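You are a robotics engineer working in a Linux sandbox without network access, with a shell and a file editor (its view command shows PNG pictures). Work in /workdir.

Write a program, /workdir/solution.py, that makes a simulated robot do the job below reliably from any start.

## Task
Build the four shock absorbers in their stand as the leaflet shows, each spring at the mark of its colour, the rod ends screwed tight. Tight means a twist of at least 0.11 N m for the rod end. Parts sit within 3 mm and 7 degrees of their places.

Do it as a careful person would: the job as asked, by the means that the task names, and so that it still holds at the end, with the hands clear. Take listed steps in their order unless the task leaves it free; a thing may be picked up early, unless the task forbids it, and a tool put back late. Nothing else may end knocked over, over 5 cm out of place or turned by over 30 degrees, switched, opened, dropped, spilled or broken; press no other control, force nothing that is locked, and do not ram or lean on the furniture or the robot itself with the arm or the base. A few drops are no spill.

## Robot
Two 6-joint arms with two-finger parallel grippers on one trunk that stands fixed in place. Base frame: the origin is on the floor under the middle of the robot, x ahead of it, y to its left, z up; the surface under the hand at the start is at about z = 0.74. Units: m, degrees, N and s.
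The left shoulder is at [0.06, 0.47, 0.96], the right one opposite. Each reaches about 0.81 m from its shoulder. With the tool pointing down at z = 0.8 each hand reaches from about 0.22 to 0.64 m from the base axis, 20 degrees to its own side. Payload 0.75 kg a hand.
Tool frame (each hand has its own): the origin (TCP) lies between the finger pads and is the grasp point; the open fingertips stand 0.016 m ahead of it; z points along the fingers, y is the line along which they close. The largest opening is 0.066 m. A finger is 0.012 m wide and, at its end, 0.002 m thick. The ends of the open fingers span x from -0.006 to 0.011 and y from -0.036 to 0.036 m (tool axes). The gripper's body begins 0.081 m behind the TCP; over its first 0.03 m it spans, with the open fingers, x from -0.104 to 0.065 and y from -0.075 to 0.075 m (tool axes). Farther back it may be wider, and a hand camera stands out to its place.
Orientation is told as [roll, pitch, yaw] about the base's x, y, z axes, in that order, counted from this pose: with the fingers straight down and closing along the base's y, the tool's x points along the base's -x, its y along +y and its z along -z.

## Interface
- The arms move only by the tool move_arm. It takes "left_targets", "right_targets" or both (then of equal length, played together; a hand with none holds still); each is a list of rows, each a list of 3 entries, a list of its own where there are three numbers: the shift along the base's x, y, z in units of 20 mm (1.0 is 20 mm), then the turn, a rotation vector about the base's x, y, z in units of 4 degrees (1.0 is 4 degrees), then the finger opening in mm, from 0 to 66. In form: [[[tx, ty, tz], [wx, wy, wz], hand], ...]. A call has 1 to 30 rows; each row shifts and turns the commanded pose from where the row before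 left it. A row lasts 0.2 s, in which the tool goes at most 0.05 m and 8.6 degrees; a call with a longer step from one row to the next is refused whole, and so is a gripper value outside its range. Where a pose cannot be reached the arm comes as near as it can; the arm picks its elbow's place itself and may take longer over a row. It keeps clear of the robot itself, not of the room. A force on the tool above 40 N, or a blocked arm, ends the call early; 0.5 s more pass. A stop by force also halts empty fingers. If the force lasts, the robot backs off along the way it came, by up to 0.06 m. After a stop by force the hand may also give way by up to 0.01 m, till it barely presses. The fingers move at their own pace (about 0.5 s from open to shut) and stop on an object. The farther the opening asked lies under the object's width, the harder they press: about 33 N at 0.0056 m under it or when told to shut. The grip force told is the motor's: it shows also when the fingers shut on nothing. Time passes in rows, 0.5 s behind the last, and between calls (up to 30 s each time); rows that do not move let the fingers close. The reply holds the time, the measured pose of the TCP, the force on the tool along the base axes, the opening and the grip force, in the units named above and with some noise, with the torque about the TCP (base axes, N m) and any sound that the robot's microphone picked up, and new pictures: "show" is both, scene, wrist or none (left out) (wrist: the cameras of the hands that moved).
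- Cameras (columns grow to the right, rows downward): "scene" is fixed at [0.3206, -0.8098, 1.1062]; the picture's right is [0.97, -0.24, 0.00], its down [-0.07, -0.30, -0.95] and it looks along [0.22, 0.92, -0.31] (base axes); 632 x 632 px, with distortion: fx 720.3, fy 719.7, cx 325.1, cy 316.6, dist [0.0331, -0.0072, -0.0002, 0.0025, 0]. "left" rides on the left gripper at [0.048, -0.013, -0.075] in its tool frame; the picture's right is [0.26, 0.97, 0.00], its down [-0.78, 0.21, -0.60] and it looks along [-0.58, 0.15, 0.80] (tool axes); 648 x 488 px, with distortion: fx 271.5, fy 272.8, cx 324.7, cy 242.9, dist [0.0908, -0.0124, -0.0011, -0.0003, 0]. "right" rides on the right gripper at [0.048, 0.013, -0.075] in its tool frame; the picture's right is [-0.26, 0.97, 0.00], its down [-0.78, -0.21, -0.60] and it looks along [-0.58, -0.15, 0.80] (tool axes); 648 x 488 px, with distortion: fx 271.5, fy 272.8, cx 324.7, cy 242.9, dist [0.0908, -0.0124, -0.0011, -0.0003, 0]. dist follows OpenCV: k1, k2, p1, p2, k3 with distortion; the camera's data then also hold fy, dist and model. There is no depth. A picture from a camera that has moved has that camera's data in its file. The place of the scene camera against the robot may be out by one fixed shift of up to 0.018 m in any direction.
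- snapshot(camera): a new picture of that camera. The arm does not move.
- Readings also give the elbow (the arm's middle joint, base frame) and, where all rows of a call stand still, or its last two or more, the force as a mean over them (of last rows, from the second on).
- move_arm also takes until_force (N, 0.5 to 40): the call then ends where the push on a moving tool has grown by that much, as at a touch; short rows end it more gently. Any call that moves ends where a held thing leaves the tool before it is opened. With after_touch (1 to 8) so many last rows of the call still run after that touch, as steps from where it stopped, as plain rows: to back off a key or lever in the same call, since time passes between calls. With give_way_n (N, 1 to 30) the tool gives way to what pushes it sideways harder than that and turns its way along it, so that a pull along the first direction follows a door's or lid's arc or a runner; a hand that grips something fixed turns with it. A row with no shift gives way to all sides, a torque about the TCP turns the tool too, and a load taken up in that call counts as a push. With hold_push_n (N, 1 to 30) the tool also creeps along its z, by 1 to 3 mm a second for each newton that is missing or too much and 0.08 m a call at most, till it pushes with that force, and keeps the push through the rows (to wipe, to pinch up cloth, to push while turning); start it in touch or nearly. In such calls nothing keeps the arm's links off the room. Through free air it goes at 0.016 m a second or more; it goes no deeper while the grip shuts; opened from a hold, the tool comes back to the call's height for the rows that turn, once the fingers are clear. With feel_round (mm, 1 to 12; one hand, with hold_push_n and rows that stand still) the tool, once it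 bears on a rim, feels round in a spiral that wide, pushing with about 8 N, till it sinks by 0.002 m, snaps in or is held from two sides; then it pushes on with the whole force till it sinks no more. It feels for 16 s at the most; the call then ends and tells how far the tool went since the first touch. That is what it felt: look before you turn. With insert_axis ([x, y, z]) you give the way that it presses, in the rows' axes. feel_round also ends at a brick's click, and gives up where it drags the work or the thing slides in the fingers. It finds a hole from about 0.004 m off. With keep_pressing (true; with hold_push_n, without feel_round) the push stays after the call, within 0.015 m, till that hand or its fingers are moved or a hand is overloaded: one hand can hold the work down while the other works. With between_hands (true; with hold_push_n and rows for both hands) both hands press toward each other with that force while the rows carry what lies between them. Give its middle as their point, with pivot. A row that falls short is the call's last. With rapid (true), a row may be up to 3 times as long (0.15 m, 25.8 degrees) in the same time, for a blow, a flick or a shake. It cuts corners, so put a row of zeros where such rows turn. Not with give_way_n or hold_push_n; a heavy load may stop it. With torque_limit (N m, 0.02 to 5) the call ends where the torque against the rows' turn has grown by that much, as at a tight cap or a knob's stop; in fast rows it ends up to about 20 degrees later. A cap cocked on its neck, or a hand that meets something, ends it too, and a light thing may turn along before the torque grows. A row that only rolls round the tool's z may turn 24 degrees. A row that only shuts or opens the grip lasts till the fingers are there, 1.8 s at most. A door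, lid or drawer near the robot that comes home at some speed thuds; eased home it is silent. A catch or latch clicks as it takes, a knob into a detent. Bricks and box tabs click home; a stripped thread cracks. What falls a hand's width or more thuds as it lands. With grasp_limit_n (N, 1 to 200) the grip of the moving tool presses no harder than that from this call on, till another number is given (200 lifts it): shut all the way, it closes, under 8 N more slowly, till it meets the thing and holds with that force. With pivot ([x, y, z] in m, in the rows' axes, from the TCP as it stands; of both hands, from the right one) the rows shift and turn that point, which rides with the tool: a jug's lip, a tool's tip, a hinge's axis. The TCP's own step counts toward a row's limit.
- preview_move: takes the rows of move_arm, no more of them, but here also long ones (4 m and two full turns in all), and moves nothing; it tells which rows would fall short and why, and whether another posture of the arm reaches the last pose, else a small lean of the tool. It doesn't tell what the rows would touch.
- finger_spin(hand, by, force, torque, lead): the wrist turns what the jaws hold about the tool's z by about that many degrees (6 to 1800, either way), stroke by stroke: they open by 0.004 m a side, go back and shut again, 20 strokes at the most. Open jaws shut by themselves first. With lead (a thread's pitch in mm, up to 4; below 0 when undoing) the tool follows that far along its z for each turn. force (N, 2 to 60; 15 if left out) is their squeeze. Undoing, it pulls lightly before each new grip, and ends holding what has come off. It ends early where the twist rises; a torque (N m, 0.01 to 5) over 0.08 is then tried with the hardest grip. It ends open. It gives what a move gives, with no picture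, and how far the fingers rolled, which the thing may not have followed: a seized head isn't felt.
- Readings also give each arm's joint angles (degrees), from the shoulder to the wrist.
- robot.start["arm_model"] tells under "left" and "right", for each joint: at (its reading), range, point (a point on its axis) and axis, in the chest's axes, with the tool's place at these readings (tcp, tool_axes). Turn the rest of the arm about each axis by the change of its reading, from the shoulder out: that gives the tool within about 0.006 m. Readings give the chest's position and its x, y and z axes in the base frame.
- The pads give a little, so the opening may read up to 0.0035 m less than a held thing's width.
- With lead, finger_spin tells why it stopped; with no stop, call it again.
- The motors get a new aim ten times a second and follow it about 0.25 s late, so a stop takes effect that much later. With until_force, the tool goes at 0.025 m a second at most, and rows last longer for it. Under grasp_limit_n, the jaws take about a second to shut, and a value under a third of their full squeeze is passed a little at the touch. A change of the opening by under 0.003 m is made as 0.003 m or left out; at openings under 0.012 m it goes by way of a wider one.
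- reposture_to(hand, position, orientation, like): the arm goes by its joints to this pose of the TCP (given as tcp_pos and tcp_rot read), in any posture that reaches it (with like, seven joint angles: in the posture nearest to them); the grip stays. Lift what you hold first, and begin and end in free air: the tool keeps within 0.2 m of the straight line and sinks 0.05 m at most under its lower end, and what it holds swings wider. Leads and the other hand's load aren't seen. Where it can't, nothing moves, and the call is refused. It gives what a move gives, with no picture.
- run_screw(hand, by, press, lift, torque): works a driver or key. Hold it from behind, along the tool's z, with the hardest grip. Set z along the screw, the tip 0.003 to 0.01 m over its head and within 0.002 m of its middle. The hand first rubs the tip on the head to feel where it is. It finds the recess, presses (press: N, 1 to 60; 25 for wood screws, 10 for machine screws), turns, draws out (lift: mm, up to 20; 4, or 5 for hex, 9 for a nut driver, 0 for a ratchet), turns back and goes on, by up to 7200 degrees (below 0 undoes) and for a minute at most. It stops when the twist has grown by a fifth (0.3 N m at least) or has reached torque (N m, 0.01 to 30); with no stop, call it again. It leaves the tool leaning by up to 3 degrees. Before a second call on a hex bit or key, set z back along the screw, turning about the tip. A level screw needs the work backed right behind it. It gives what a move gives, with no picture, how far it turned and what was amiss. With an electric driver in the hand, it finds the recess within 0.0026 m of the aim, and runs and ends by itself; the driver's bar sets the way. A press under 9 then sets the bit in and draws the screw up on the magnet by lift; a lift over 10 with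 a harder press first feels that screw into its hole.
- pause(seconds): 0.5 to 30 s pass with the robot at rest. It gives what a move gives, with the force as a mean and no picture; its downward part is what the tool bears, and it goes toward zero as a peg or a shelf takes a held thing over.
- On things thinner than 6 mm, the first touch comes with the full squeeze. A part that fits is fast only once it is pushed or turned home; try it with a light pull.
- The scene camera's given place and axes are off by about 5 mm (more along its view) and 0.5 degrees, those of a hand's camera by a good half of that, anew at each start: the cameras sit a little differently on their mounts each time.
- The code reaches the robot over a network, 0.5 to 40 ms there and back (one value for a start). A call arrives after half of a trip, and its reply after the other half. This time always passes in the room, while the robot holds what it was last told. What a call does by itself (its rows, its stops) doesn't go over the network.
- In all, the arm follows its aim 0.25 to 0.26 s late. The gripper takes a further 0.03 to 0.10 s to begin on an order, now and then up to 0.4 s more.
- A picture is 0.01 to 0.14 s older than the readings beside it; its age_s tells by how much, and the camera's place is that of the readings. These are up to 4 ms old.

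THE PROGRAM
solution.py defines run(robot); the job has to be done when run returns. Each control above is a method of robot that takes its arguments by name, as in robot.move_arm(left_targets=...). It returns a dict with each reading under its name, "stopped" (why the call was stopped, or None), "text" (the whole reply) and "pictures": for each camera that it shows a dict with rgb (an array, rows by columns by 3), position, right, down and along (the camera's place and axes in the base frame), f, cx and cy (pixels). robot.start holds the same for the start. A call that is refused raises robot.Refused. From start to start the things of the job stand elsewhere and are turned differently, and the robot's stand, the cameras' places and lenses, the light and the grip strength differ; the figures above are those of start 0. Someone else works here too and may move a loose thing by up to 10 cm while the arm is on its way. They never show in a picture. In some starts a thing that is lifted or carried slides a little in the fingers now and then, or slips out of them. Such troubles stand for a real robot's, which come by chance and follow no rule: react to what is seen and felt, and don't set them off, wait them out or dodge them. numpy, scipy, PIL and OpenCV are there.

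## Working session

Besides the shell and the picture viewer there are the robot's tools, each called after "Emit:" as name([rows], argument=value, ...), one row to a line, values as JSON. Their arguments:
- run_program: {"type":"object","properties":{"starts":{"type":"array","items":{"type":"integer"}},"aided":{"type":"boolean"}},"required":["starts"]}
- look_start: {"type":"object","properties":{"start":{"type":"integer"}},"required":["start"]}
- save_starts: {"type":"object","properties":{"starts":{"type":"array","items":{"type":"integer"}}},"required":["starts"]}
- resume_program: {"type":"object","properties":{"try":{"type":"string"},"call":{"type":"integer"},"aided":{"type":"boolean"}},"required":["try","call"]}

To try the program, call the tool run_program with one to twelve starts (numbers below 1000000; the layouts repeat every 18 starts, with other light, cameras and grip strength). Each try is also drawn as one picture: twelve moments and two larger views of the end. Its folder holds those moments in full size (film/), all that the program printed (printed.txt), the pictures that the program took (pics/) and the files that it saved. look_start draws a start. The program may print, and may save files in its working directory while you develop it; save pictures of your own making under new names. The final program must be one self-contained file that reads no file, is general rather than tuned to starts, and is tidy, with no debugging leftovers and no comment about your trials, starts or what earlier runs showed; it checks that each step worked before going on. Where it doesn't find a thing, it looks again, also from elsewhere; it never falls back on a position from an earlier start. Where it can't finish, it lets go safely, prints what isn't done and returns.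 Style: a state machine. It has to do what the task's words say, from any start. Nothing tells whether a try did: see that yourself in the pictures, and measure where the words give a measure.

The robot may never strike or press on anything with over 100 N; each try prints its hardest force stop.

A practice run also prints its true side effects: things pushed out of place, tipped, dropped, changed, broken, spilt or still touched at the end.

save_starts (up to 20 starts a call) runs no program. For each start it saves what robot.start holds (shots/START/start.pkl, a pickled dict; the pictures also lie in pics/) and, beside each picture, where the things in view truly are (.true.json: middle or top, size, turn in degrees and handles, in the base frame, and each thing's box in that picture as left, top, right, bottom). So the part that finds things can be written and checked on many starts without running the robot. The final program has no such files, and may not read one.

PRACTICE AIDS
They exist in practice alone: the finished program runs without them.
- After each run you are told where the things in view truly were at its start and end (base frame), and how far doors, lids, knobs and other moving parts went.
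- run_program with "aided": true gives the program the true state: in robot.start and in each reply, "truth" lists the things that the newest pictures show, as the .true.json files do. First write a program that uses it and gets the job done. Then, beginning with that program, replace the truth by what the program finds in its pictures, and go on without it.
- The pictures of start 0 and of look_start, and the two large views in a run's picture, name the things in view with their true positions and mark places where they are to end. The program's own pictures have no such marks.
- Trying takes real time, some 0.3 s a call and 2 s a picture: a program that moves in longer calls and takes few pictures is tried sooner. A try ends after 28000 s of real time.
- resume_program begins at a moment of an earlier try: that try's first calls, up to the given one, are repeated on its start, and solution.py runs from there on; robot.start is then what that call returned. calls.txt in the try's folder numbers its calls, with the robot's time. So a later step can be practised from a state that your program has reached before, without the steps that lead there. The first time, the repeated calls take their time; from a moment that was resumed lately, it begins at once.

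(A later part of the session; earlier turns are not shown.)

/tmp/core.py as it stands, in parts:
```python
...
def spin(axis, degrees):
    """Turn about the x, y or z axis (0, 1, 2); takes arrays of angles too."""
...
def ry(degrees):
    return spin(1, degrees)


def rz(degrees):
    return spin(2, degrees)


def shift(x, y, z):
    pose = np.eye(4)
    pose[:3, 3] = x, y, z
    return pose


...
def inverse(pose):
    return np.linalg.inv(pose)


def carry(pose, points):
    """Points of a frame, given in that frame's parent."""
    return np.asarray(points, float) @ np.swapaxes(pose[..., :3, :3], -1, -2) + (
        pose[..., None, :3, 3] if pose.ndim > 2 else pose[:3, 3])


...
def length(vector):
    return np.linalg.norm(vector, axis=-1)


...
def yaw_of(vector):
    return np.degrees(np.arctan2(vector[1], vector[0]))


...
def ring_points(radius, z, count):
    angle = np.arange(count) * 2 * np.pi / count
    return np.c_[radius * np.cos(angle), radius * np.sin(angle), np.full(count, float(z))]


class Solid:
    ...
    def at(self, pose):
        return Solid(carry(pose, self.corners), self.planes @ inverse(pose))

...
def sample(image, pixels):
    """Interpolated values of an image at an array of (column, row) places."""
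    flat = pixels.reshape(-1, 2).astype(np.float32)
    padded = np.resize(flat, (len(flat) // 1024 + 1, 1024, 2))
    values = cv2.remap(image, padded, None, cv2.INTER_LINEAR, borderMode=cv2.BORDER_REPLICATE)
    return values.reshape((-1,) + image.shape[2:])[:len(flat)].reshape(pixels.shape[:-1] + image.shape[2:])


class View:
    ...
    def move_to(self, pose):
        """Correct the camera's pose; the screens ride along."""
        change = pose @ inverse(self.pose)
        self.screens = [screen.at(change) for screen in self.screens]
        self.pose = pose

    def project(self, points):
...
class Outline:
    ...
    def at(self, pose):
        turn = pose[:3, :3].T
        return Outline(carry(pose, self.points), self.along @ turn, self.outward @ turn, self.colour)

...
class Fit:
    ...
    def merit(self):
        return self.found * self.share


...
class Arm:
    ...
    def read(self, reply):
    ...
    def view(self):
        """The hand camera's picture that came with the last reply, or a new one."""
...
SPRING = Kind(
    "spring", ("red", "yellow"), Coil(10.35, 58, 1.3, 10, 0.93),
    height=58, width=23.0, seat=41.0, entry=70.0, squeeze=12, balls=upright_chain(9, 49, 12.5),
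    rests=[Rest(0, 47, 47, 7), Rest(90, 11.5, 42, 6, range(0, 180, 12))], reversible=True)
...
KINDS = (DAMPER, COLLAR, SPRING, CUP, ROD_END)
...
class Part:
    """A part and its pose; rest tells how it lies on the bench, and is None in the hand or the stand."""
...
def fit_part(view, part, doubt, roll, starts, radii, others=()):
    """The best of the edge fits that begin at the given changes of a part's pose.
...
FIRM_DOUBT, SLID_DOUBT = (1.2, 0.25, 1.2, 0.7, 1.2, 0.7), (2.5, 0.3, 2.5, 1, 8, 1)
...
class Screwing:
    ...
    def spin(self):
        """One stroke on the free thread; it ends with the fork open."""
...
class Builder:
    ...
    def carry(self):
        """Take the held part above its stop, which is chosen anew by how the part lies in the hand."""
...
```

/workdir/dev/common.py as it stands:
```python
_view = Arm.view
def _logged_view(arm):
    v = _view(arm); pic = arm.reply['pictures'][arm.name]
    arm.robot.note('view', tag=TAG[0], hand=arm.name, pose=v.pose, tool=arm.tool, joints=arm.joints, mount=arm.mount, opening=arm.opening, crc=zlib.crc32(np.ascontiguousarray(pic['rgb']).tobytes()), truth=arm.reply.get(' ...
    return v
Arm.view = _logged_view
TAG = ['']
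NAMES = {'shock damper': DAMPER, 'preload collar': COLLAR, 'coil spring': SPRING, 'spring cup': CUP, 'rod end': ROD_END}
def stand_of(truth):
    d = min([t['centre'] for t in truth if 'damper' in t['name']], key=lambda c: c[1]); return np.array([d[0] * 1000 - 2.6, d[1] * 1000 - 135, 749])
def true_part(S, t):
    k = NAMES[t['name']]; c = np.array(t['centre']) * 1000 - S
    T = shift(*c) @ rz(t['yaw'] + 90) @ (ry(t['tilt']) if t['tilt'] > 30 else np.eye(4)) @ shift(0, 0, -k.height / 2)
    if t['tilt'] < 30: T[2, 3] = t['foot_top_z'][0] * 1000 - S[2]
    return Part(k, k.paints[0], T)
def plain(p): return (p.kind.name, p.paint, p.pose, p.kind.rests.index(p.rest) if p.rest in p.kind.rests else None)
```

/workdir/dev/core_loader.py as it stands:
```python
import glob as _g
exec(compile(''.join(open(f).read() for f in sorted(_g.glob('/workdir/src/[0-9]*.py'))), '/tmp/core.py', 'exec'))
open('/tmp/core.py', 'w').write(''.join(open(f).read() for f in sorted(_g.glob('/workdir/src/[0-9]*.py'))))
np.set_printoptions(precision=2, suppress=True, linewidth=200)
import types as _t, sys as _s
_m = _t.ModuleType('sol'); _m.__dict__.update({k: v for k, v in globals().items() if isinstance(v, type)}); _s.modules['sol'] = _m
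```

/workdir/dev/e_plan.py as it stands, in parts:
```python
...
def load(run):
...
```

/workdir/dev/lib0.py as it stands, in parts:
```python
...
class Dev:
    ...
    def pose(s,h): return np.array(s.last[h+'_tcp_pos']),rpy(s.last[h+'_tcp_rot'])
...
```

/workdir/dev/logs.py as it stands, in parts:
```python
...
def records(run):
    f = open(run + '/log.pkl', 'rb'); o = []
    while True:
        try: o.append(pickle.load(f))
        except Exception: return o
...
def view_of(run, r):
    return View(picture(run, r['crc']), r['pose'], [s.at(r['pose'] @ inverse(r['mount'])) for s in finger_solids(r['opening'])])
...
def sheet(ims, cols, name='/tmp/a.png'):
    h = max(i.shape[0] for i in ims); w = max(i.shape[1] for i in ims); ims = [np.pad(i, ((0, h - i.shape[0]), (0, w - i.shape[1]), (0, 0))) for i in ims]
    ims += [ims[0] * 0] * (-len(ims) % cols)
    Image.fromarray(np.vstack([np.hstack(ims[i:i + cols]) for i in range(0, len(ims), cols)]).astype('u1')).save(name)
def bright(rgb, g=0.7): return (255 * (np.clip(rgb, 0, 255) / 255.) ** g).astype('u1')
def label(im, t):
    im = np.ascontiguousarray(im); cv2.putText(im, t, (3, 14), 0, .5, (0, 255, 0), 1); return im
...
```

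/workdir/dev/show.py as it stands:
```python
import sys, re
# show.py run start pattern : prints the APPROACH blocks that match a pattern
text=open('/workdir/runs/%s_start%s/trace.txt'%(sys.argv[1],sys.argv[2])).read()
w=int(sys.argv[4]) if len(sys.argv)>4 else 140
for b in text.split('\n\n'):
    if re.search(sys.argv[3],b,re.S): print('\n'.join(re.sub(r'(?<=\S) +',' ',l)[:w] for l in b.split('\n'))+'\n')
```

```bash
cd /workdir && export OMP_NUM_THREADS=1 OPENBLAS_NUM_THREADS=1 && cat > dev/heldset.py <<'E'
exec(open('/workdir/dev/logs.py').read())
out=[]
for run in sorted(glob.glob('runs/%s_start*'%sys.argv[1])):
    R=records(run); S=[r for r in R if r['kind']=='stand'][0]['S']; lastv=None
    for r in R:
        if r['kind']=='view': lastv=r
        if r['kind']=='held':
            k=[k for k in KINDS if k.name==r['part'][0]][0]; T=lastv['tool']@r['fit']; c=carry(T,(0,0,k.height/2))
            L=[t for t in lastv['truth'] or [] if t['name'].endswith(k.name)]
            t=min(L,key=lambda t:length(np.array(t['centre'])*1000-S-c)) if L else None
            if t and length(np.array(t['centre'])*1000-S-c)>20: t=None
            out.append(dict(run=run,n=r['n'],kind=k.name,paint=r['part'][1],tag=lastv['tag'],view={k:v for k,v in lastv.items() if k!='truth'},prior=r['part'][2],fit=r['fit'],T=T,t=t,S=S))
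pickle.dump(out,open('/tmp/held.pkl','wb')); print(len(out))
E
python dev/heldset.py 038
cat > /tmp/v4.py <<'E'
exec(open('/workdir/dev/logs.py').read())
out=pickle.load(open('/tmp/held.pkl','rb')); ims=[]; cnt=collections.Counter()
for o in out:
    if o['kind']!='spring' or not o['t']: continue
    tool=o['view']['tool']; true=np.array(o['t']['centre'])*1000-o['S']
    e=true-carry(o['T'],(0,0,29)); bad=abs(e[2])>3
    cnt[o['run'],bad]+=1
    if cnt[o['run'],bad]>(4 if bad else 1): continue
    v=view_of(o['run'],o['view']); v.move_to(o['view']['mount']); part=Part(SPRING,o['paint'],o['prior']); s=''
    for dz in (6.6,3.3,0,-3.3,-6.6,-10):
        f=fit_part(v,part.at(part.pose@shift(0,0,dz)),FIRM_DOUBT,30,rz(np.arange(0,360,60)),(9,6,4,2.5,2))
        s+=' %.0f/%.2f(%.1f)'%(f.merit(),f.share,(true-carry(tool@f.pose,(0,0,29)))[2])
    print(o['run'][9:],o['n'],'%.1f'%e[2],s)
    if bad and cnt[o['run'],bad] in (1,2):
        im=bright(v.rgb)
        ims.append(label(im,o['run'][9:]+' %d'%o['n'])[60:420,120:520])
sheet(ims,4)
E
timeout 500 python /tmp/v4.py
```

```text
708
start0 364 -2.0  71/0.74(-7.4) 92/0.99(-2.4) 94/1.00(-2.0) 99/0.97(-1.0) 103/1.00(-1.6) 45/0.72(5.0)
start1 341 0.2  91/0.98(-1.5) 94/0.98(-0.9) 99/0.99(0.2) 58/0.78(2.1) 57/0.85(7.5) 53/0.80(8.7)
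start10 263 -1.8  67/0.86(-5.1) 77/0.96(-2.6) 77/0.96(-1.8) 78/1.00(-0.9) 70/0.90(1.7) 41/0.63(9.2)
start11 575 -1.1  59/0.88(-2.7) 61/0.84(-3.9) 61/0.91(-1.1) 76/0.96(1.1) 57/0.88(3.1) 46/0.74(5.6)
start13 305 -1.3  87/0.95(-3.2) 81/0.98(-1.7) 91/0.98(-1.3) 83/0.95(0.1) 60/0.78(6.8) 59/0.79(7.2)
start16 291 -0.9  67/0.79(-3.4) 99/1.00(-1.2) 93/1.00(-0.9) 99/0.99(0.3) 47/0.72(3.6) 49/0.78(8.6)
start16 317 -3.7  15/0.38(-22.9) 23/0.48(-19.4) 31/0.56(-15.6) 30/0.55(-12.3) 46/0.81(-5.2) 53/0.85(-3.8)
start2 555 -0.7  77/0.87(-2.6) 96/0.98(-1.2) 93/0.98(-0.7) 71/0.80(1.3) 45/0.71(5.5) 41/0.67(10.7)
start3 301 -0.6  58/0.76(-6.7) 86/0.95(-1.5) 94/1.00(-0.6) 94/0.99(0.3) 70/0.89(2.4) 40/0.68(8.8)
start4 287 -4.3  30/0.56(-11.1) 35/0.61(-10.3) 41/0.74(-4.3) 59/0.95(-0.7) 66/0.95(-0.0) 62/0.96(0.5)
start4 288 -6.6  28/0.54(-10.7) 36/0.66(-7.8) 43/0.72(-6.6) 64/0.98(-0.8) 67/0.99(-0.1) 67/0.96(0.4)
start4 304 -4.1  27/0.51(-14.3) 27/0.57(-7.6) 45/0.71(-4.1) 69/0.97(-0.3) 68/0.95(0.3) 70/0.97(1.0)
start4 321 -4.9  32/0.59(-12.2) 39/0.62(-9.4) 44/0.67(-4.9) 70/0.94(-0.5) 74/0.92(0.8) 80/0.90(0.3)
start4 614 -0.4  75/1.00(-2.2) 83/1.00(-1.8) 80/1.00(-0.4) 58/0.85(1.3) 35/0.71(7.8) 38/0.73(8.8)
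start5 69 1.5  224/0.79(-2.1) 340/0.98(1.5) 327/0.97(1.5) 220/0.77(4.7) 197/0.75(7.4) 176/0.70(10.7)
start5 706 -8.1  41/0.65(-12.8) 50/0.71(-9.5) 58/0.73(-8.1) 82/0.95(-2.5) 84/0.99(-1.2) 82/1.00(-0.3)
start5 708 -7.3  42/0.64(-12.4) 49/0.71(-8.7) 57/0.74(-7.3) 77/0.95(-2.2) 86/0.94(-2.3) 84/1.00(0.0)
start5 720 -7.4  34/0.59(-13.0) 53/0.71(-10.1) 53/0.71(-7.4) 67/0.83(-2.7) 68/0.87(-1.4) 72/0.86(-2.5)
start5 738 -6.6  48/0.65(-15.2) 56/0.73(-11.1) 65/0.77(-6.6) 73/0.86(-2.2) 80/0.88(-1.4) 84/0.93(-0.2)
start7 326 -1.1  72/0.90(-2.9) 85/0.95(-1.7) 85/0.94(-1.1) 61/0.86(0.9) 62/0.82(4.8) 40/0.70(10.0)
```

View /tmp/a.png

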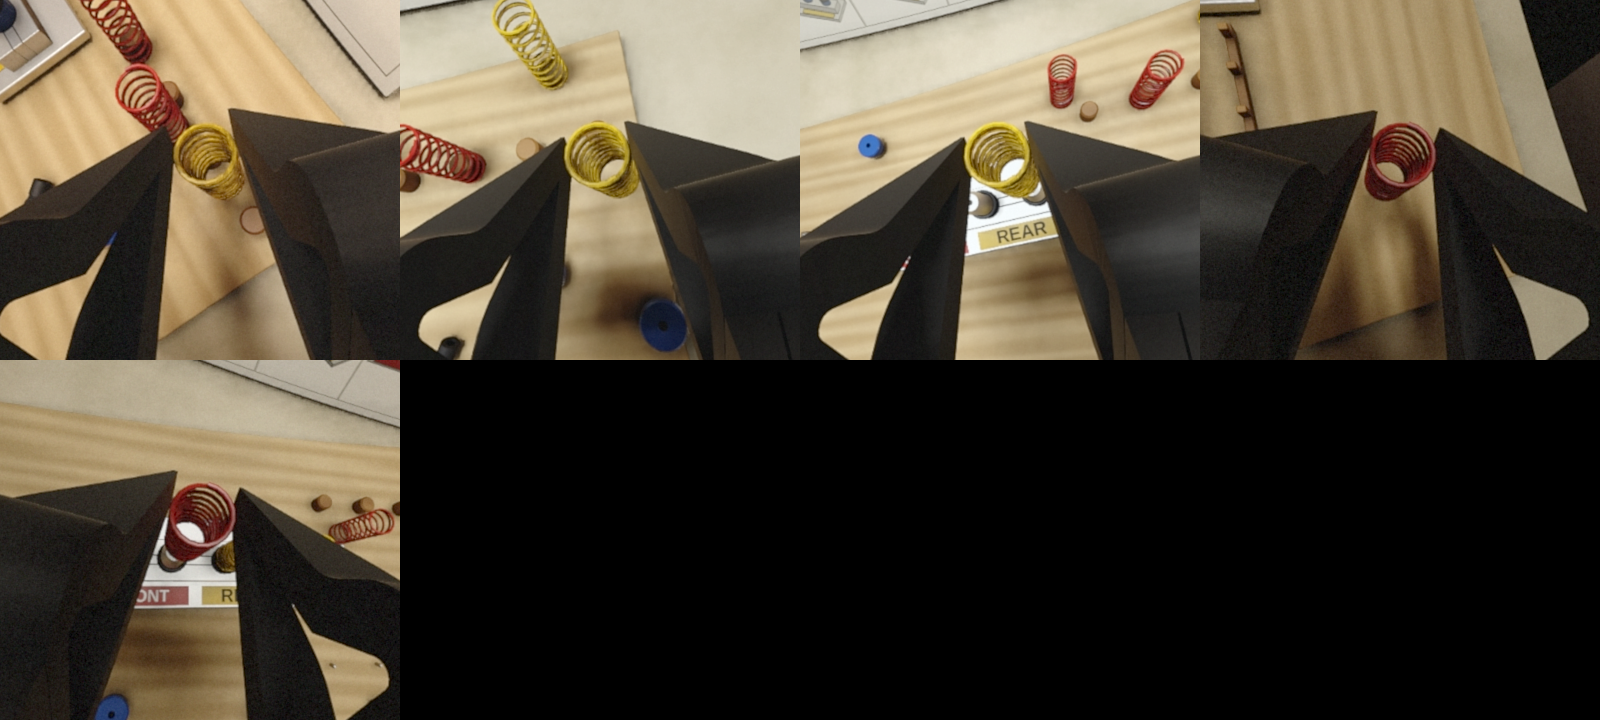

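```bash
cd /workdir && python dev/show.py 038 16 "n309 " 120; python dev/show.py 038 16 "APPROACH n108 " 120 | grep -v "sight False" | head -24; python dev/show.py 038 0 "lost" 120 | head -30; python dev/show.py 038 5 "APPROACH n696" 120 | grep -v sight | head -12; python dev/show.py 038 13 "SETBACK the spring|in the way|n351" 130 | cut -c1-150
```

```text
APPROACH n277 t588 right spring slot -72 cost 0.8 at [ 22. -381. 20.] t0 pick 47a put 47a
  track [ 2.8 -2.7 0.2] a1 rest0 true [-1.3 2.6 -0.2] t0 y-138.0
PICK n279 t598
  land 6 [-0.1 0.1 -0.2] trim [0.1 0.2 0.2 0.2 0.5 0.3]
  descend 23.2/24.3 1.0/1.1 [-0.5 -0.5 0.1]
  held w22.3 share 1.00/93 d[ 0.9 0.1 -1. ] pitch 1.7 tilt 0.7 true [-0.4 2.3 -0.9] t1 y-138.0
CARRY n291 t618
  sight [-0.8 0.3 -0.4]
  held w22.3 share 0.95/92 d[ 0.8 0. -0.8] pitch 1.7 tilt 0.2 true [ 0.4 0.2 -1.2] t1 y-100.0
FIT n292 t622
  press 4.3 6.2 4.4 5.4 4.8 2.4' 2.8' 2.5' 0.2' -0.1' foot [ 1.5 0.6 41.7]
  released true [1.6 1. 0. ] t0 y-100.0
CHOOSE n309 t648

APPROACH n309 t648 right spring slot -24 cost 0.9 at [ 65. -253. 29.] t0 pick 47a put 47a
  track [0.9 1.8 0.3] a2 rest0 true [-0.2 -1.5 -0.3] t0 y-73.0
PICK n310 t651
  descend 25.5/25.2 [-0.8 -0. -0.4]
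  held w21.9 share 0.86/79 d[-9.9 0.1 6.5] pitch -1.2 tilt 1.0 SLID true [-0.2 1.2 -3.7] t1 y-84.0
CARRY n317 t663
  sight [-0.3 -0. -0.2]
  held w21.9 share 0.96/77 d[-0.8 -0.1 1.4] pitch 0.6 tilt 1.1 true [ 2. -0.1 -1. ] t1 y-147.0
FIT n319 t676
  land 8 [-1.3 -0.1 0.1] trim [0.1 0.2 0.2 0.3 0.2 0.3]
  press 4.9 6.6 5.6 4.9 1.3' 2.5' 1.5' 2.4' 2.2' -0.0' 0.1' foot [ 2.1 -0. 42.1]
  released true [1.6 0. 0. ] t0 y-146.0
CHOOSE n342 t709

APPROACH n108 t242 left damper slot 72 cost 3.0 at [-39. 279. 17.] t90 pick 26a put 64u
  track [ 1.3 -0.5 -0.6] a0 rest0 true [-1.1 0.9 0.9] t90 y-90.0
PICK n109 t249
  land 6 [ 0.5 -0.2 0.9] trim [0.1 0.4 0. 0.1 0.5 0. ]
  descend 22.5/22.5 [ 0.3 0. -0.5]
  held w16.7 share 0.66/204 d[-0.4 0.3 0.4] pitch -0.8 tilt 88.1 true [-0.6 0.7 1.2] t89 y-90.0
CARRY n120 t266
  held w16.7 share 0.69/205 d[-0.1 0.3 0. ] pitch -0.6 tilt 0.1 true [-1.3 -0.2 1.9] t0 y-89.0
  held w16.7 share 0.73/201 d[2.1 0.2 1.4] pitch 0.1 tilt 1.2 true [-1.1 -0.2 1. ] t1 y-89.0
  held w16.7 share 0.69/201 d[2.2 0.2 1.4] pitch 0.1 tilt 0.3 true [-0.9 0.5 1.5] t1 y-89.0
  held w16.7 share 0.71/201 d[2.2 0.2 1.4] pitch 0.3 tilt 0.3 true [-0.8 -0.1 1.7] t1 y-89.0
  SETBACK the held part can't be brought to its place
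RECOVER n128 t303
CARRY n132 t309
  held w16.7 share 0.69/200 d[ 8. -1. -5.9] pitch -10.1 tilt 10.8 SLID true [7.5 1. 2.1] t1 y-89.0
  held w16.7 share 0.66/197 d[-1. 0.3 2.2] pitch 1.8 tilt 2.4 true [6. 0.4 0.8] t10 y-89.0
  sight [0.1 0. 0.2]
  held w16.7 share 0.69/192 d[ 0.5 -0.1 -0.3] pitch -0.7 tilt 3.0 true [8.3 1.3 0.6] t8 y-89.0
FIT n137 t332
  press 5.3 1.7' 2.2' 1.9' 1.1' 0.5' foot [ 2.5 -0.9 12.1]
  released true [0.6 0. 0. ] t0 y-90.0
INSPECT n150 t349
  sight [-0.1 0.1 -0.1]
CHOOSE n151 t354
APPROACH n31 t95 left collar slot -72 cost 5.4 at [70. 26. 12.] t90 pick 33u put 33u -> [-164. 220. 12.]
  track [-0.5 -0.5 -0.5] a9 rest1 true [ 4.7 -6.6 -7.5] t0 y138.0
PICK n32 t113
  descend 19.0/19.0 [-1.6 1.3 -0.7]
  SETBACK the part was lost
INSPECT n40 t127
  sight [0.2 0.1 0.1]
SURVEY n41 t130
  found in 4 views: co[76 16]1.02
CHOOSE n46 t148

APPROACH n696 t1268 left spring slot 24 cost 0.8 at [-86. 229. 29.] t0 pick 47a put 47a
  track [-3.1 1.8 0.1] a1 rest0 true [ 0.9 -0.7 -0.1] t0 y-119.0
PICK n698 t1278
  descend 24.1/23.9 [-0.5 -0.7 -0.2]
  held w22.0 share 0.73/110 d[-0.7 0. 0.1] pitch -0.2 tilt 0.6 true [ 0.3 -1.5 -8.1] t1 y-114.0
CARRY n706 t1293
  held w22.0 share 0.74/106 d[-1.3 -0.1 0.2] pitch 0.2 tilt 0.7 true [ 1.2 -1. -7.3] t1 y-9.0
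FIT n708 t1303
  press 4.7 6.2 3.8 5.0 5.6 0.3' 0.0' foot [ 0.2 -1.2 48.4]
  held w22.0 share 0.71/106 d[-1.8 -0.1 0.4] pitch -1.0 tilt 1.9 true [ 1.1 -1.1 -7.4] t1 y-9.0
  land 8 [ 0.1 -0.5 0.1] trim [0.1 0.1 0.1 0.2 0.1 0.3]
  press 3.6 5.0 5.4 4.7 4.6 2.7' 0.2' 0.1' foot [ 0.7 0. 47.8]
APPROACH n329 t642 right spring slot -24 cost 11.2 at [ 171. -242. 2.] t90 pick 26u put 26u -> [-161. -41. 11.]
  track [ 4.6 -0. -0.3] a7 rest1 true [-0.7 -0.2 -0.2] t90 y-85.0
  SETBACK the spring could not be reached
CHOOSE n330 t653
  SETBACK parts were in the way

APPROACH n330 t653 right spring slot -24 cost 0.1 at [ 98. -185. 29.] t0 pick 18u put 18u -> [ 0. -190. 0.]
  track [0.6 0.2 0.6] a0 rest0 true [ 1. -0.5 -0.6] t0 y-128.0
PICK n331 t664
  descend 24.3/24.5 [-0.4 -0.1 -0.2]
  held w22.8 share 0.97/232 d[-0.3 0.1 0.6] pitch -1.2 tilt 0.8 true [ 1. -0.2 0.5] t0 y-128.0
CARRY n339 t678
  sight False
  held w22.8 share 0.95/234 d[-0.2 0.1 0.6] pitch -1.2 tilt 0.4 true [ 1. -0.1 -0.5] t1 y-164.0
SET_DOWN n340 t683
  press 2.1' 2.5' 2.2' 0.1' -0.0' foot [ 0.9 -189.8 0.1]
CHOOSE n351 t697

APPROACH n351 t697 right spring slot -24 cost 1.7 at [ 175. -242. 2.] t91 pick 33u put 56a
  track [ 0.1 -0.3 0.6] a1 rest1 true [-0.8 0.1 -0.8] t90 y-85.0
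PICK n352 t701
  descend 21.3/22.2 1.8/0.9 [ 0.1 0.1 -1.2]
  held w22.0 share 0.99/162 d[ 0.4 0.1 -0.8] pitch -0.6 tilt 89.2 true [ 1.2 -0.6 -0.1] t90 y-85.0
CARRY n360 t713
  sight [ 0.1 -0.1 0.1]
  held w22.0 share 0.98/161 d[ 0.4 0.1 -0.8] pitch -0.5 tilt 0.3 true [ 1.2 -0.1 1.2] t179 y43.0
FIT n361 t720
  land 6 [0. 0.4 1.4] trim [0.1 0.1 0.1 0.1 0.2 0.1]
  press 5.5 4.4 8.2 4.0 5.3 2.5' 1.8' 2.2' 0.9' foot [ 0.1 -0.8 40.6]
  released true [ 0.6 -1. 0. ] t180 y43.0
CHOOSE n380 t748
```

```bash
cd /workdir && export OMP_NUM_THREADS=1 && cat > dev/ramps.py <<'E'
import sys, glob, re, numpy as np
rows=[]
for f in sorted(glob.glob('/workdir/runs/%s_start*/trace.txt'%sys.argv[1]), key=lambda f:int(re.findall(r'start(\d+)',f)[0])):
    s=re.findall(r'start(\d+)',f)[0]; A=[];T=[];last=0; spin=[]
    for l in open(f):
        if l.startswith('  posture'): A=[];T=[];spin=[]; name=l.split()[1]; tilt=l.split()[-1]
        if l.startswith('  spin'):
            last=int(l.split()[1]); m=re.search(r': (-?\d+) w',l); spin.append(int(m[1]) if m else np.nan)
        if l.startswith('  wrench'):
            end=int(l.split()[1]); t=[int(x) for x in re.search(r': ([-\d ]+) w',l)[1].split()]
            A+=list(np.linspace(last,end,len(t)+1)[1:]); T+=t; last=end
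            if 'TIGHT' in l:
                a,t=np.array(A),np.array(T,float); best=None
                for a0 in np.arange(2040,2300,5):
                    b=np.mean(t-0.18*np.maximum(a-a0,0)); e=np.std(t-0.18*np.maximum(a-a0,0))+(abs(b)/12)**2
                    if best is None or e<best[0]: best=(e,a0,b)
                m3=np.convolve(t,np.ones(3)/3,'valid'); k=a[2:][np.argmax(m3>19.5)]
                sl=np.polyfit(a[a>best[1]+10],t[a>best[1]+10],1)[0]
                rows.append((best[1],best[2],best[0],k-best[1],a[-1]-best[1],t[:3].mean(),sl,np.nanmean(spin)))
                if '-a' in sys.argv: print(s,name,tilt,np.round(rows[-1],2))
rows=np.array(rows); print('onset base noise past@.195 past@end first3 slope spin'); print(np.percentile(rows,[0,10,50,90,100],axis=0).round(2))
E
python dev/ramps.py 038; grep -h "spin" runs/038_start*/trace.txt | grep -v "w1[01]\.[0-9]: -\?[0-9] w" | cut -c1-160 | head -30; grep -h "pinch failed\|SHOWN" runs/038_start*/trace.txt | sort | uniq -c
```

```text
onset base noise past@.195 past@end first3 slope spin
[[ 2.1200e+03 -3.1000e+00  1.5200e+00 -4.3250e+01  1.2500e+02 -4.3300e+00
   5.0000e-02  1.2500e+00]
 [ 2.1330e+03 -1.8800e+00  1.9800e+00  1.0452e+02  1.3440e+02 -3.0000e+00
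   1.4000e-01  3.2000e+00]
 [ 2.1600e+03  5.1000e-01  2.6500e+00  1.2140e+02  1.5200e+02  0.0000e+00
   1.7000e-01  4.6200e+00]
 [ 2.1820e+03  3.3000e+00  3.4800e+00  1.4123e+02  1.8040e+02  2.9300e+00
   2.0000e-01  6.0300e+00]
 [ 2.2950e+03  5.9400e+00  1.2100e+01  1.4650e+02  1.8600e+02  5.0000e+00
   2.1000e-01  6.6900e+00]]
  spin 129 [-0.9  1.3 -0.4] w12.0: 12 w12.6 f20 [ 2.1 -4.8 -0.1] true [ 1.6 -2.   1. ] t3 y-90.0
  spin 309 [-2.5  0.1  0.3] w12.5: 5 w12.5 f18 [ 1.  -3.   1.1] true [0.6 0.  1. ] t1 y-93.0
  spin 489 [-1.4 -1.   1.1] w12.3: 6 w12.3 f18 [ 1.6 -3.6  1. ] true [ 1.6 -1.   1. ] t2 y-92.0
  spin 669 [-2.4 -0.5  0.8] w12.3: 5 w12.3 f19 [-0.1 -2.6  1.4] true [0.6 0.  1. ] t1 y-91.0
  spin 849 [-2.3 -0.8  0.3] w12.3: 12 w12.3 f17 [ 0.6 -3.5  0.5] true [ 0.6 -1.   1. ] t2 y-92.0
  spin 1029 [-0.8 -0.6  1.8] w12.3: 4 w12.3 f18 [ 2.6 -2.4  2.7] true [1.6 0.  1. ] t2 y-93.0
  spin 1209 [-2.2  0.3  1.4] w12.3: 4 w12.2 f19 [ 0.5 -2.8  1.5] true [0.6 0.  1. ] t1 y-93.0
  spin 1389 [-0.9  0.4  1.1] w12.5: 4 w12.3 f19 [ 0.7 -2.2  1.2] true [0.6 0.  1. ] t1 y-93.0
  spin 1569 [-1.2 -0.7  0.5] w12.5: 4 w12.5 f19 [ 1.5 -4.2  0.9] true [ 1.6 -1.   1. ] t2 y-93.0
  spin 1749 [-2.   0.6  1.6] w12.3: 1 w12.2 f18 [ 1.9 -3.7  2.5] true [1.6 0.  1. ] t1 y-93.0
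  spin 1929 [-1.6  0.2  0.9] w12.6: 5 w12.3 f19 [ 0.3 -4.4  0.9] true [ 0.6 -1.   1. ] t2 y-90.0
  spin 2090 [-0.7  0.9  2.2] w12.3: 10 w12.2 f17 [ 2.5 -2.1  2.9] true [1.6 0.  1. ] t1 y-94.0
  spin 33 [ 1.8 -2.7 -1. ] w13.1: 11 w13.8 f23 [ 2.7 -4.9 -1.1] true [ 1.6 -1.   1. ] t3 y-91.0
  spin 213 [-2.6  0.8 -1.7] w13.9: 2 w13.5 f23 [ 0.8 -4.2  0.2] true [0.6 0.  1. ] t1 y-90.0
  spin 393 [-0.8 -0.1 -1.1] w13.7: 5 w13.4 f20 [ 1.  -4.4  1. ] true [ 1.6 -1.   1. ] t2 y-90.0
  spin 573 [-1.3  1.3  1.1] w13.3: 1 w13.0 f19 [ 0.6 -2.8  2.4] true [0.6 0.  1. ] t1 y-92.0
  spin 752 [-2.4 -0.2 -2.8] w13.8: 3 w13.8 f23 [ 4.5 -8.2 -1.8] true [ 2.6 -2.   2. ] t4 y-91.0
  spin 932 [-1.3 -0.7 -1. ] w13.7: 8 w13.4 f21 [ 2.2 -5.2  0.6] true [ 1.6 -1.   1. ] t3 y-90.0
  spin 1112 [-1.2  0.1  1.1] w13.3: 5 w13.1 f20 [ 2.  -2.1  2.1] true [1.6 0.  1. ] t1 y-93.0
  spin 1292 [-3.5 -1.1 -0.4] w13.5: 12 w13.3 f21 [-0.1 -4.7  0.4] true [ 0.6 -1.   1. ] t2 y-90.0
  spin 1471 [-2.2 -0.8 -0.8] w13.5: 3 w13.5 f22 [ 1.2 -3.7  1. ] true [1.6 0.  2. ] t2 y-90.0
  spin 1651 [-2.2  1.1  0.1] w13.5: 7 w13.3 f20 [ 0.7 -3.   1.4] true [0.6 0.  1. ] t1 y-90.0
  spin 1831 [-1.4  0.5  1.7] w13.3: 10 w12.9 f21 [ 1.  -2.4  2.2] true [1.6 0.  1. ] t1 y-90.0
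  spin 2011 [-2.9 -0.6  1.6] w13.0: 7 w12.7 f20 [-0.3 -4.   2. ] true [0.6 0.  1. ] t2 y-90.0
  spin 2090 [-3.3 -0.1  0.5] w13.3: 5 w11.4 f14 [-1.   2.4  3.1] true [-0.4  1.   1. ] t1 y-91.0
  spin 140 [ 1.9  4.3 -1.2] w12.2: 1 w12.9 f19 [-3.7  0.7 -0.5] true [-0.4  1.   1. ] t2 y-91.0
  spin 320 [ 0.2  2.4 -0.8] w13.0: 3 w12.7 f19 [-2.7  0.1  0.5] true [-0.4  1.   1. ] t1 y-93.0
  spin 499 [0.8 1.  0.1] w13.1: 4 w12.7 f19 [-1.5 -1.2  1.2] true [0.6 0.  1. ] t1 y-94.0
  spin 679 [0.  2.7 1. ] w12.7: 8 w12.5 f18 [-2.8 -0.1  1.9] true [-0.4  1.   1. ] t1 y-94.0
  spin 859 [0.8 1.6 2.1] w12.5: 5 w12.6 f18 [-1.5 -1.1  2.6] true [0.6 0.  1. ] t1 y-94.0
```

```bash
cd /workdir && python dev/ramps.py 038 -a | awk '{print}' | cut -c1-110 | sort -k7 -n | head -60 | tail -42; 
```

```text
  2.000e-01  4.000e+00]
  2.000e-01  4.750e+00]
  4.00e+00]
  4.23e+00]
  4.50e+00]
  5.000e-02  5.460e+00]
  6.69e+00]
 1.250e+00]
 1.4000e-01 2.9200e+00]
 1.6000e-01 4.5800e+00]
 1.6000e-01 5.6900e+00]
 1.6000e-01 6.3800e+00]
 1.7000e-01 4.8300e+00]
 1.7000e-01 5.2300e+00]
 1.8000e-01 3.8300e+00]
 1.8000e-01 5.0000e+00]
 2.0000e-01 4.1700e+00]
 2.080e+00]
 2.1000e-01 5.6700e+00]
 3.830e+00]
 4.080e+00]
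 4.170e+00]
 4.330e+00]
 4.380e+00]
 4.850e+00]
 5.670e+00]
 [ 2.1600e+03  5.1000e-01  2.6500e+00  1.2140e+02  1.5200e+02  0.0000e+00
onset base noise past@.195 past@end first3 slope spin
13 left 2 [2.165e+03 3.130e+00 2.970e+00 1.000e+02 1.450e+02 5.000e+00 1.600e-01
3 left 0 [2.150e+03 3.280e+00 3.520e+00 1.015e+02 1.460e+02 2.670e+00 1.600e-01
13 right 8 [2.135e+03 3.320e+00 2.320e+00 1.055e+02 1.280e+02 2.670e+00 1.900e-01
10 left 3 [2.145e+03 4.390e+00 1.940e+00 1.065e+02 1.400e+02 4.000e+00 1.600e-01
7 left 1 [2.1550e+03 1.9100e+00 2.3200e+00 1.0775e+02 1.4200e+02 1.3300e+00
0 left 12 [2.155e+03 3.820e+00 2.540e+00 1.130e+02 1.250e+02 4.000e+00 2.000e-01
3 left 2 [2.155e+03 2.070e+00 3.330e+00 1.132e+02 1.580e+02 2.000e+00 1.400e-01
10 right 18 [2.1800e+03 2.4900e+00 2.2000e+00 1.1325e+02 1.4700e+02 0.0000e+00
2 right 5 [2.1350e+03 1.8100e+00 2.1800e+00 1.1575e+02 1.4900e+02 1.0000e+00
10 left 12 [2.1550e+03 1.2100e+00 2.4000e+00 1.1633e+02 1.3900e+02 6.7000e-01
10 right 8 [2.1650e+03 2.6900e+00 2.6500e+00 1.1643e+02 1.3900e+02 1.3300e+00
7 left 0 [2.1500e+03 1.9400e+00 3.1500e+00 1.1675e+02 1.6100e+02 3.3300e+00
5 right 17 [2.1850e+03 8.5000e-01 3.3800e+00 1.1725e+02 1.5100e+02 1.6700e+00
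16 right 25 [ 2.295e+03  5.940e+00  1.210e+01 -4.325e+01  1.260e+02 -3.670e+00
```

```bash
cd /workdir && sed -i '1a np.set_printoptions(suppress=True,linewidth=200)' dev/ramps.py && grep -E "posture|wrench|STAND|SETBACK" runs/038_start16/trace.txt | tail -22 | cut -c1-170;  awk '/posture right/{c++} c==2' runs/038_start16/trace.txt | head -16 | cut -c1-130
```

```text
  SETBACK the held part can't be brought to its place
  SETBACK the held part can't be brought to its place
  SETBACK the held part can't be brought to its place
  posture right [ 48.  48.  51.  -2.  62. -90.] tilt 18 25
  wrench 2173 [ 0.9 -1.1  0. ] w10.9: -3 -5 -3 -4 0 0 4 -0 w10.9 f33 [-0.3  0.6  0.1] true [1.6 1.  1. ] t1 y-96.0 
  wrench 2263 [1.8 1.  4.8] w6.0: 9 9 11 12 19 22 21 24 w6.0 f34 [0.8 1.5 4.5] true [1.6 1.  1. ] t1 y-98.0 
  wrench 2353 [-0.4  0.6  1. ] w11.1: 18 20 17 25 23 17 -7 -6 w6.3 f33 [-1.2  1.1  1.2] true [3.6 0.  1. ] t3 y-87.0 
  wrench 2421 [ 0.9  0.2 -0.9] w12.4: 14 1 4 22 29 23 w11.7 f34 [-3.   2.6  0.4] true [-1.4  1.   2. ] t2 y-99.0 TIGHT
  STAND SLID [-1.  0.] -1.1
  posture left [46. 46. 53. -2. 67. 90.] tilt 15 20
  wrench 2159 [-0.  -0.3 -0.3] w6.0: -3 -0 0 -2 -1 0 -0 w5.8 f33 [0.9 0.6 0. ] true [-0.4  0.   1. ] t0 y-96.0 
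  wrench 2249 [ 0.4 -0.6  3.2] w10.9: -0 4 2 12 4 17 12 17 w10.9 f33 [ 0.9 -0.7  3.4] true [-0.4  0.   1. ] t0 y-98.0 
  wrench 2339 [-0.3  0.9 -0.1] w6.1: 17 16 15 19 18 23 31 31 w6.1 f33 [1.7 0.6 0.2] true [0.6 0.  1. ] t0 y-100.0 TIGHT
  STAND SLID [0.9 0.1] -1.0
  posture left [42. 43. 57. -1. 71. 89.] tilt 9 12
  wrench 2179 [ 0.1 -0.2 -1.2] w5.8: -2 -1 1 -1 -1 6 -0 1 w5.8 f33 [0.3 0.6 0. ] true [1.6 0.  1. ] t0 y-97.0 
  wrench 2269 [0.  0.4 0.3] w10.9: 3 7 5 9 12 14 12 18 w10.9 f33 [1.  0.6 0.3] true [1.6 0.  1. ] t0 y-99.0 
  wrench 2302 [ 0.4 -0.2  0.3] w6.1: 22 27 25 w6.0 f33 [0.9 0.4 0.1] true [1.6 0.  1. ] t0 y-100.0 TIGHT
  posture left [38. 41. 61. -1. 76. 89.] tilt 3 4
  wrench 2180 [ 0.1  1.1 -0.6] w6.0: 1 3 2 0 6 6 0 6 w5.8 f33 [0.9 0.1 0.6] true [3.6 0.  2. ] t0 y-97.0 
  wrench 2270 [-0.1 -0.2 -0.2] w10.9: 11 10 12 13 18 15 19 16 w10.9 f33 [0.8 0.2 0.2] true [3.6 0.  1. ] t0 y-99.0 
  wrench 2315 [ 0.4 -0.5 -0.5] w6.1: 23 22 26 32 w6.1 f33 [ 0.6  0.9 -0.1] true [3.6 0.  1. ] t1 y-100.0 TIGHT
```

```bash
cd /workdir && export OMP_NUM_THREADS=1 OPENBLAS_NUM_THREADS=1 && cp -r src /tmp/src_038 && cat > /tmp/v3.py <<'E'
exec(open('/workdir/dev/logs.py').read())
out=pickle.load(open('/tmp/eyes.pkl','rb')); rows=[]; cnt=collections.Counter()
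def eye_roll(view,pose,top=7.5,depth=3.5,ri=(2.4,3.0),ro=(3.9,4.5),log=10):
    eye=carry(inverse(pose),view.eye); rolls=yaw_of(eye)+np.arange(-80,81)
    faces=pose@rz(rolls)@shift(depth,0,6)@ry(90)
    hidden=min(top,12-8.5*(eye[2]-6)/length(eye[:2]))
    red=np.log(view.rgb[...,0]+log) if log else view.rgb[...,0]/100
    lv=[]
    for rs in (ri,ro):
        ways=ring_points(1,0,36); ways=ways[6-ways[:,0]*3.5<hidden]
        lv.append(sample(red,view.project(carry(faces,np.vstack([ways*r for r in rs])))).mean(1))
    s=lv[0]-lv[1]; i=np.argmax(s)
    return (rolls[i]+90)%180-90, s[i]
V=[dict(),dict(top=12),dict(top=6),dict(depth=3.0),dict(depth=4),dict(ri=(2.2,2.8),ro=(4.0,4.6)),dict(ri=(2.6,3.1),ro=(3.7,4.2)),dict(log=0),dict(ri=(1.5,2.2,2.9),ro=(4.0,4.6,5.2))]
for i,o in enumerate(out):
    j=next((p for p in out[i:i+2] if p['t']['tilt']<=10),None)
    if j is None: continue
    roll=(j['t']['yaw']+90-yaw_of(j['T'][:3,0])+90)%180-90
    key=(o['run'],round(roll/3),o['tag']=='PICK'); cnt[key]+=1
    if cnt[key]>4: continue
    v=view_of(o['run'],o['view']); v.move_to(o['view']['mount']); P=o['fit']
    rows.append((int(o['run'][14:]),roll,o['tag']=='PICK',*[x for k in V for x in eye_roll(v,P,**k)]))
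rows=np.array(rows); w=lambda a:(a+90)%180-90
for k in range(len(V)):
    e=abs(w(rows[:,3+2*k]-rows[:,1])); print(V[k],[np.percentile(e[rows[:,2]==p],[50,80,95,100]).round(1) for p in (0,1)],np.percentile(rows[:,4+2*k],[0,5,50]).round(2))
E
timeout 500 python /tmp/v3.py
```

```text
{} [array([ 2.2,  5.2,  8.5, 13.5]), array([ 2.8,  6.6, 32.4, 63.5])] [0.4  0.57 1.1 ]
{'top': 12} [array([ 2.4,  4.7,  8.3, 13.5]), array([ 2.8,  6.6, 11.1, 13.6])] [0.44 0.64 1.02]
{'top': 6} [array([ 2.6,  5.8, 12.3, 19.8]), array([ 2. ,  6.1, 20.6, 57.8])] [0.37 0.45 1.16]
{'depth': 3.0} [array([ 2.6,  4.8,  9.6, 14.5]), array([ 3. ,  7.1, 14.4, 16.8])] [0.39 0.72 1.09]
{'depth': 4} [array([ 2.6,  5.4,  9.9, 13. ]), array([ 1.7,  7.8, 16.9, 22.8])] [0.24 0.39 1.01]
{'ri': (2.2, 2.8), 'ro': (4.0, 4.6)} [array([ 2. ,  4.6,  9.7, 16.5]), array([ 1. ,  2.6, 11.1, 16.5])] [0.53 0.73 1.2 ]
{'ri': (2.6, 3.1), 'ro': (3.7, 4.2)} [array([ 2.2,  4.5,  8.3, 13.8]), array([ 2. ,  4.7, 31.9, 63.5])] [0.33 0.48 0.99]
{'log': 0} [array([ 2. ,  4.4,  8.8, 21.5]), array([2.5, 4.7, 6. , 9.9])] [0.09 0.21 0.53]
{'ri': (1.5, 2.2, 2.9), 'ro': (4.0, 4.6, 5.2)} [array([ 2.8,  5.8,  8.7, 12.8]), array([ 2.4,  6.4, 11.8, 14.5])] [0.55 0.62 1.09]
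```

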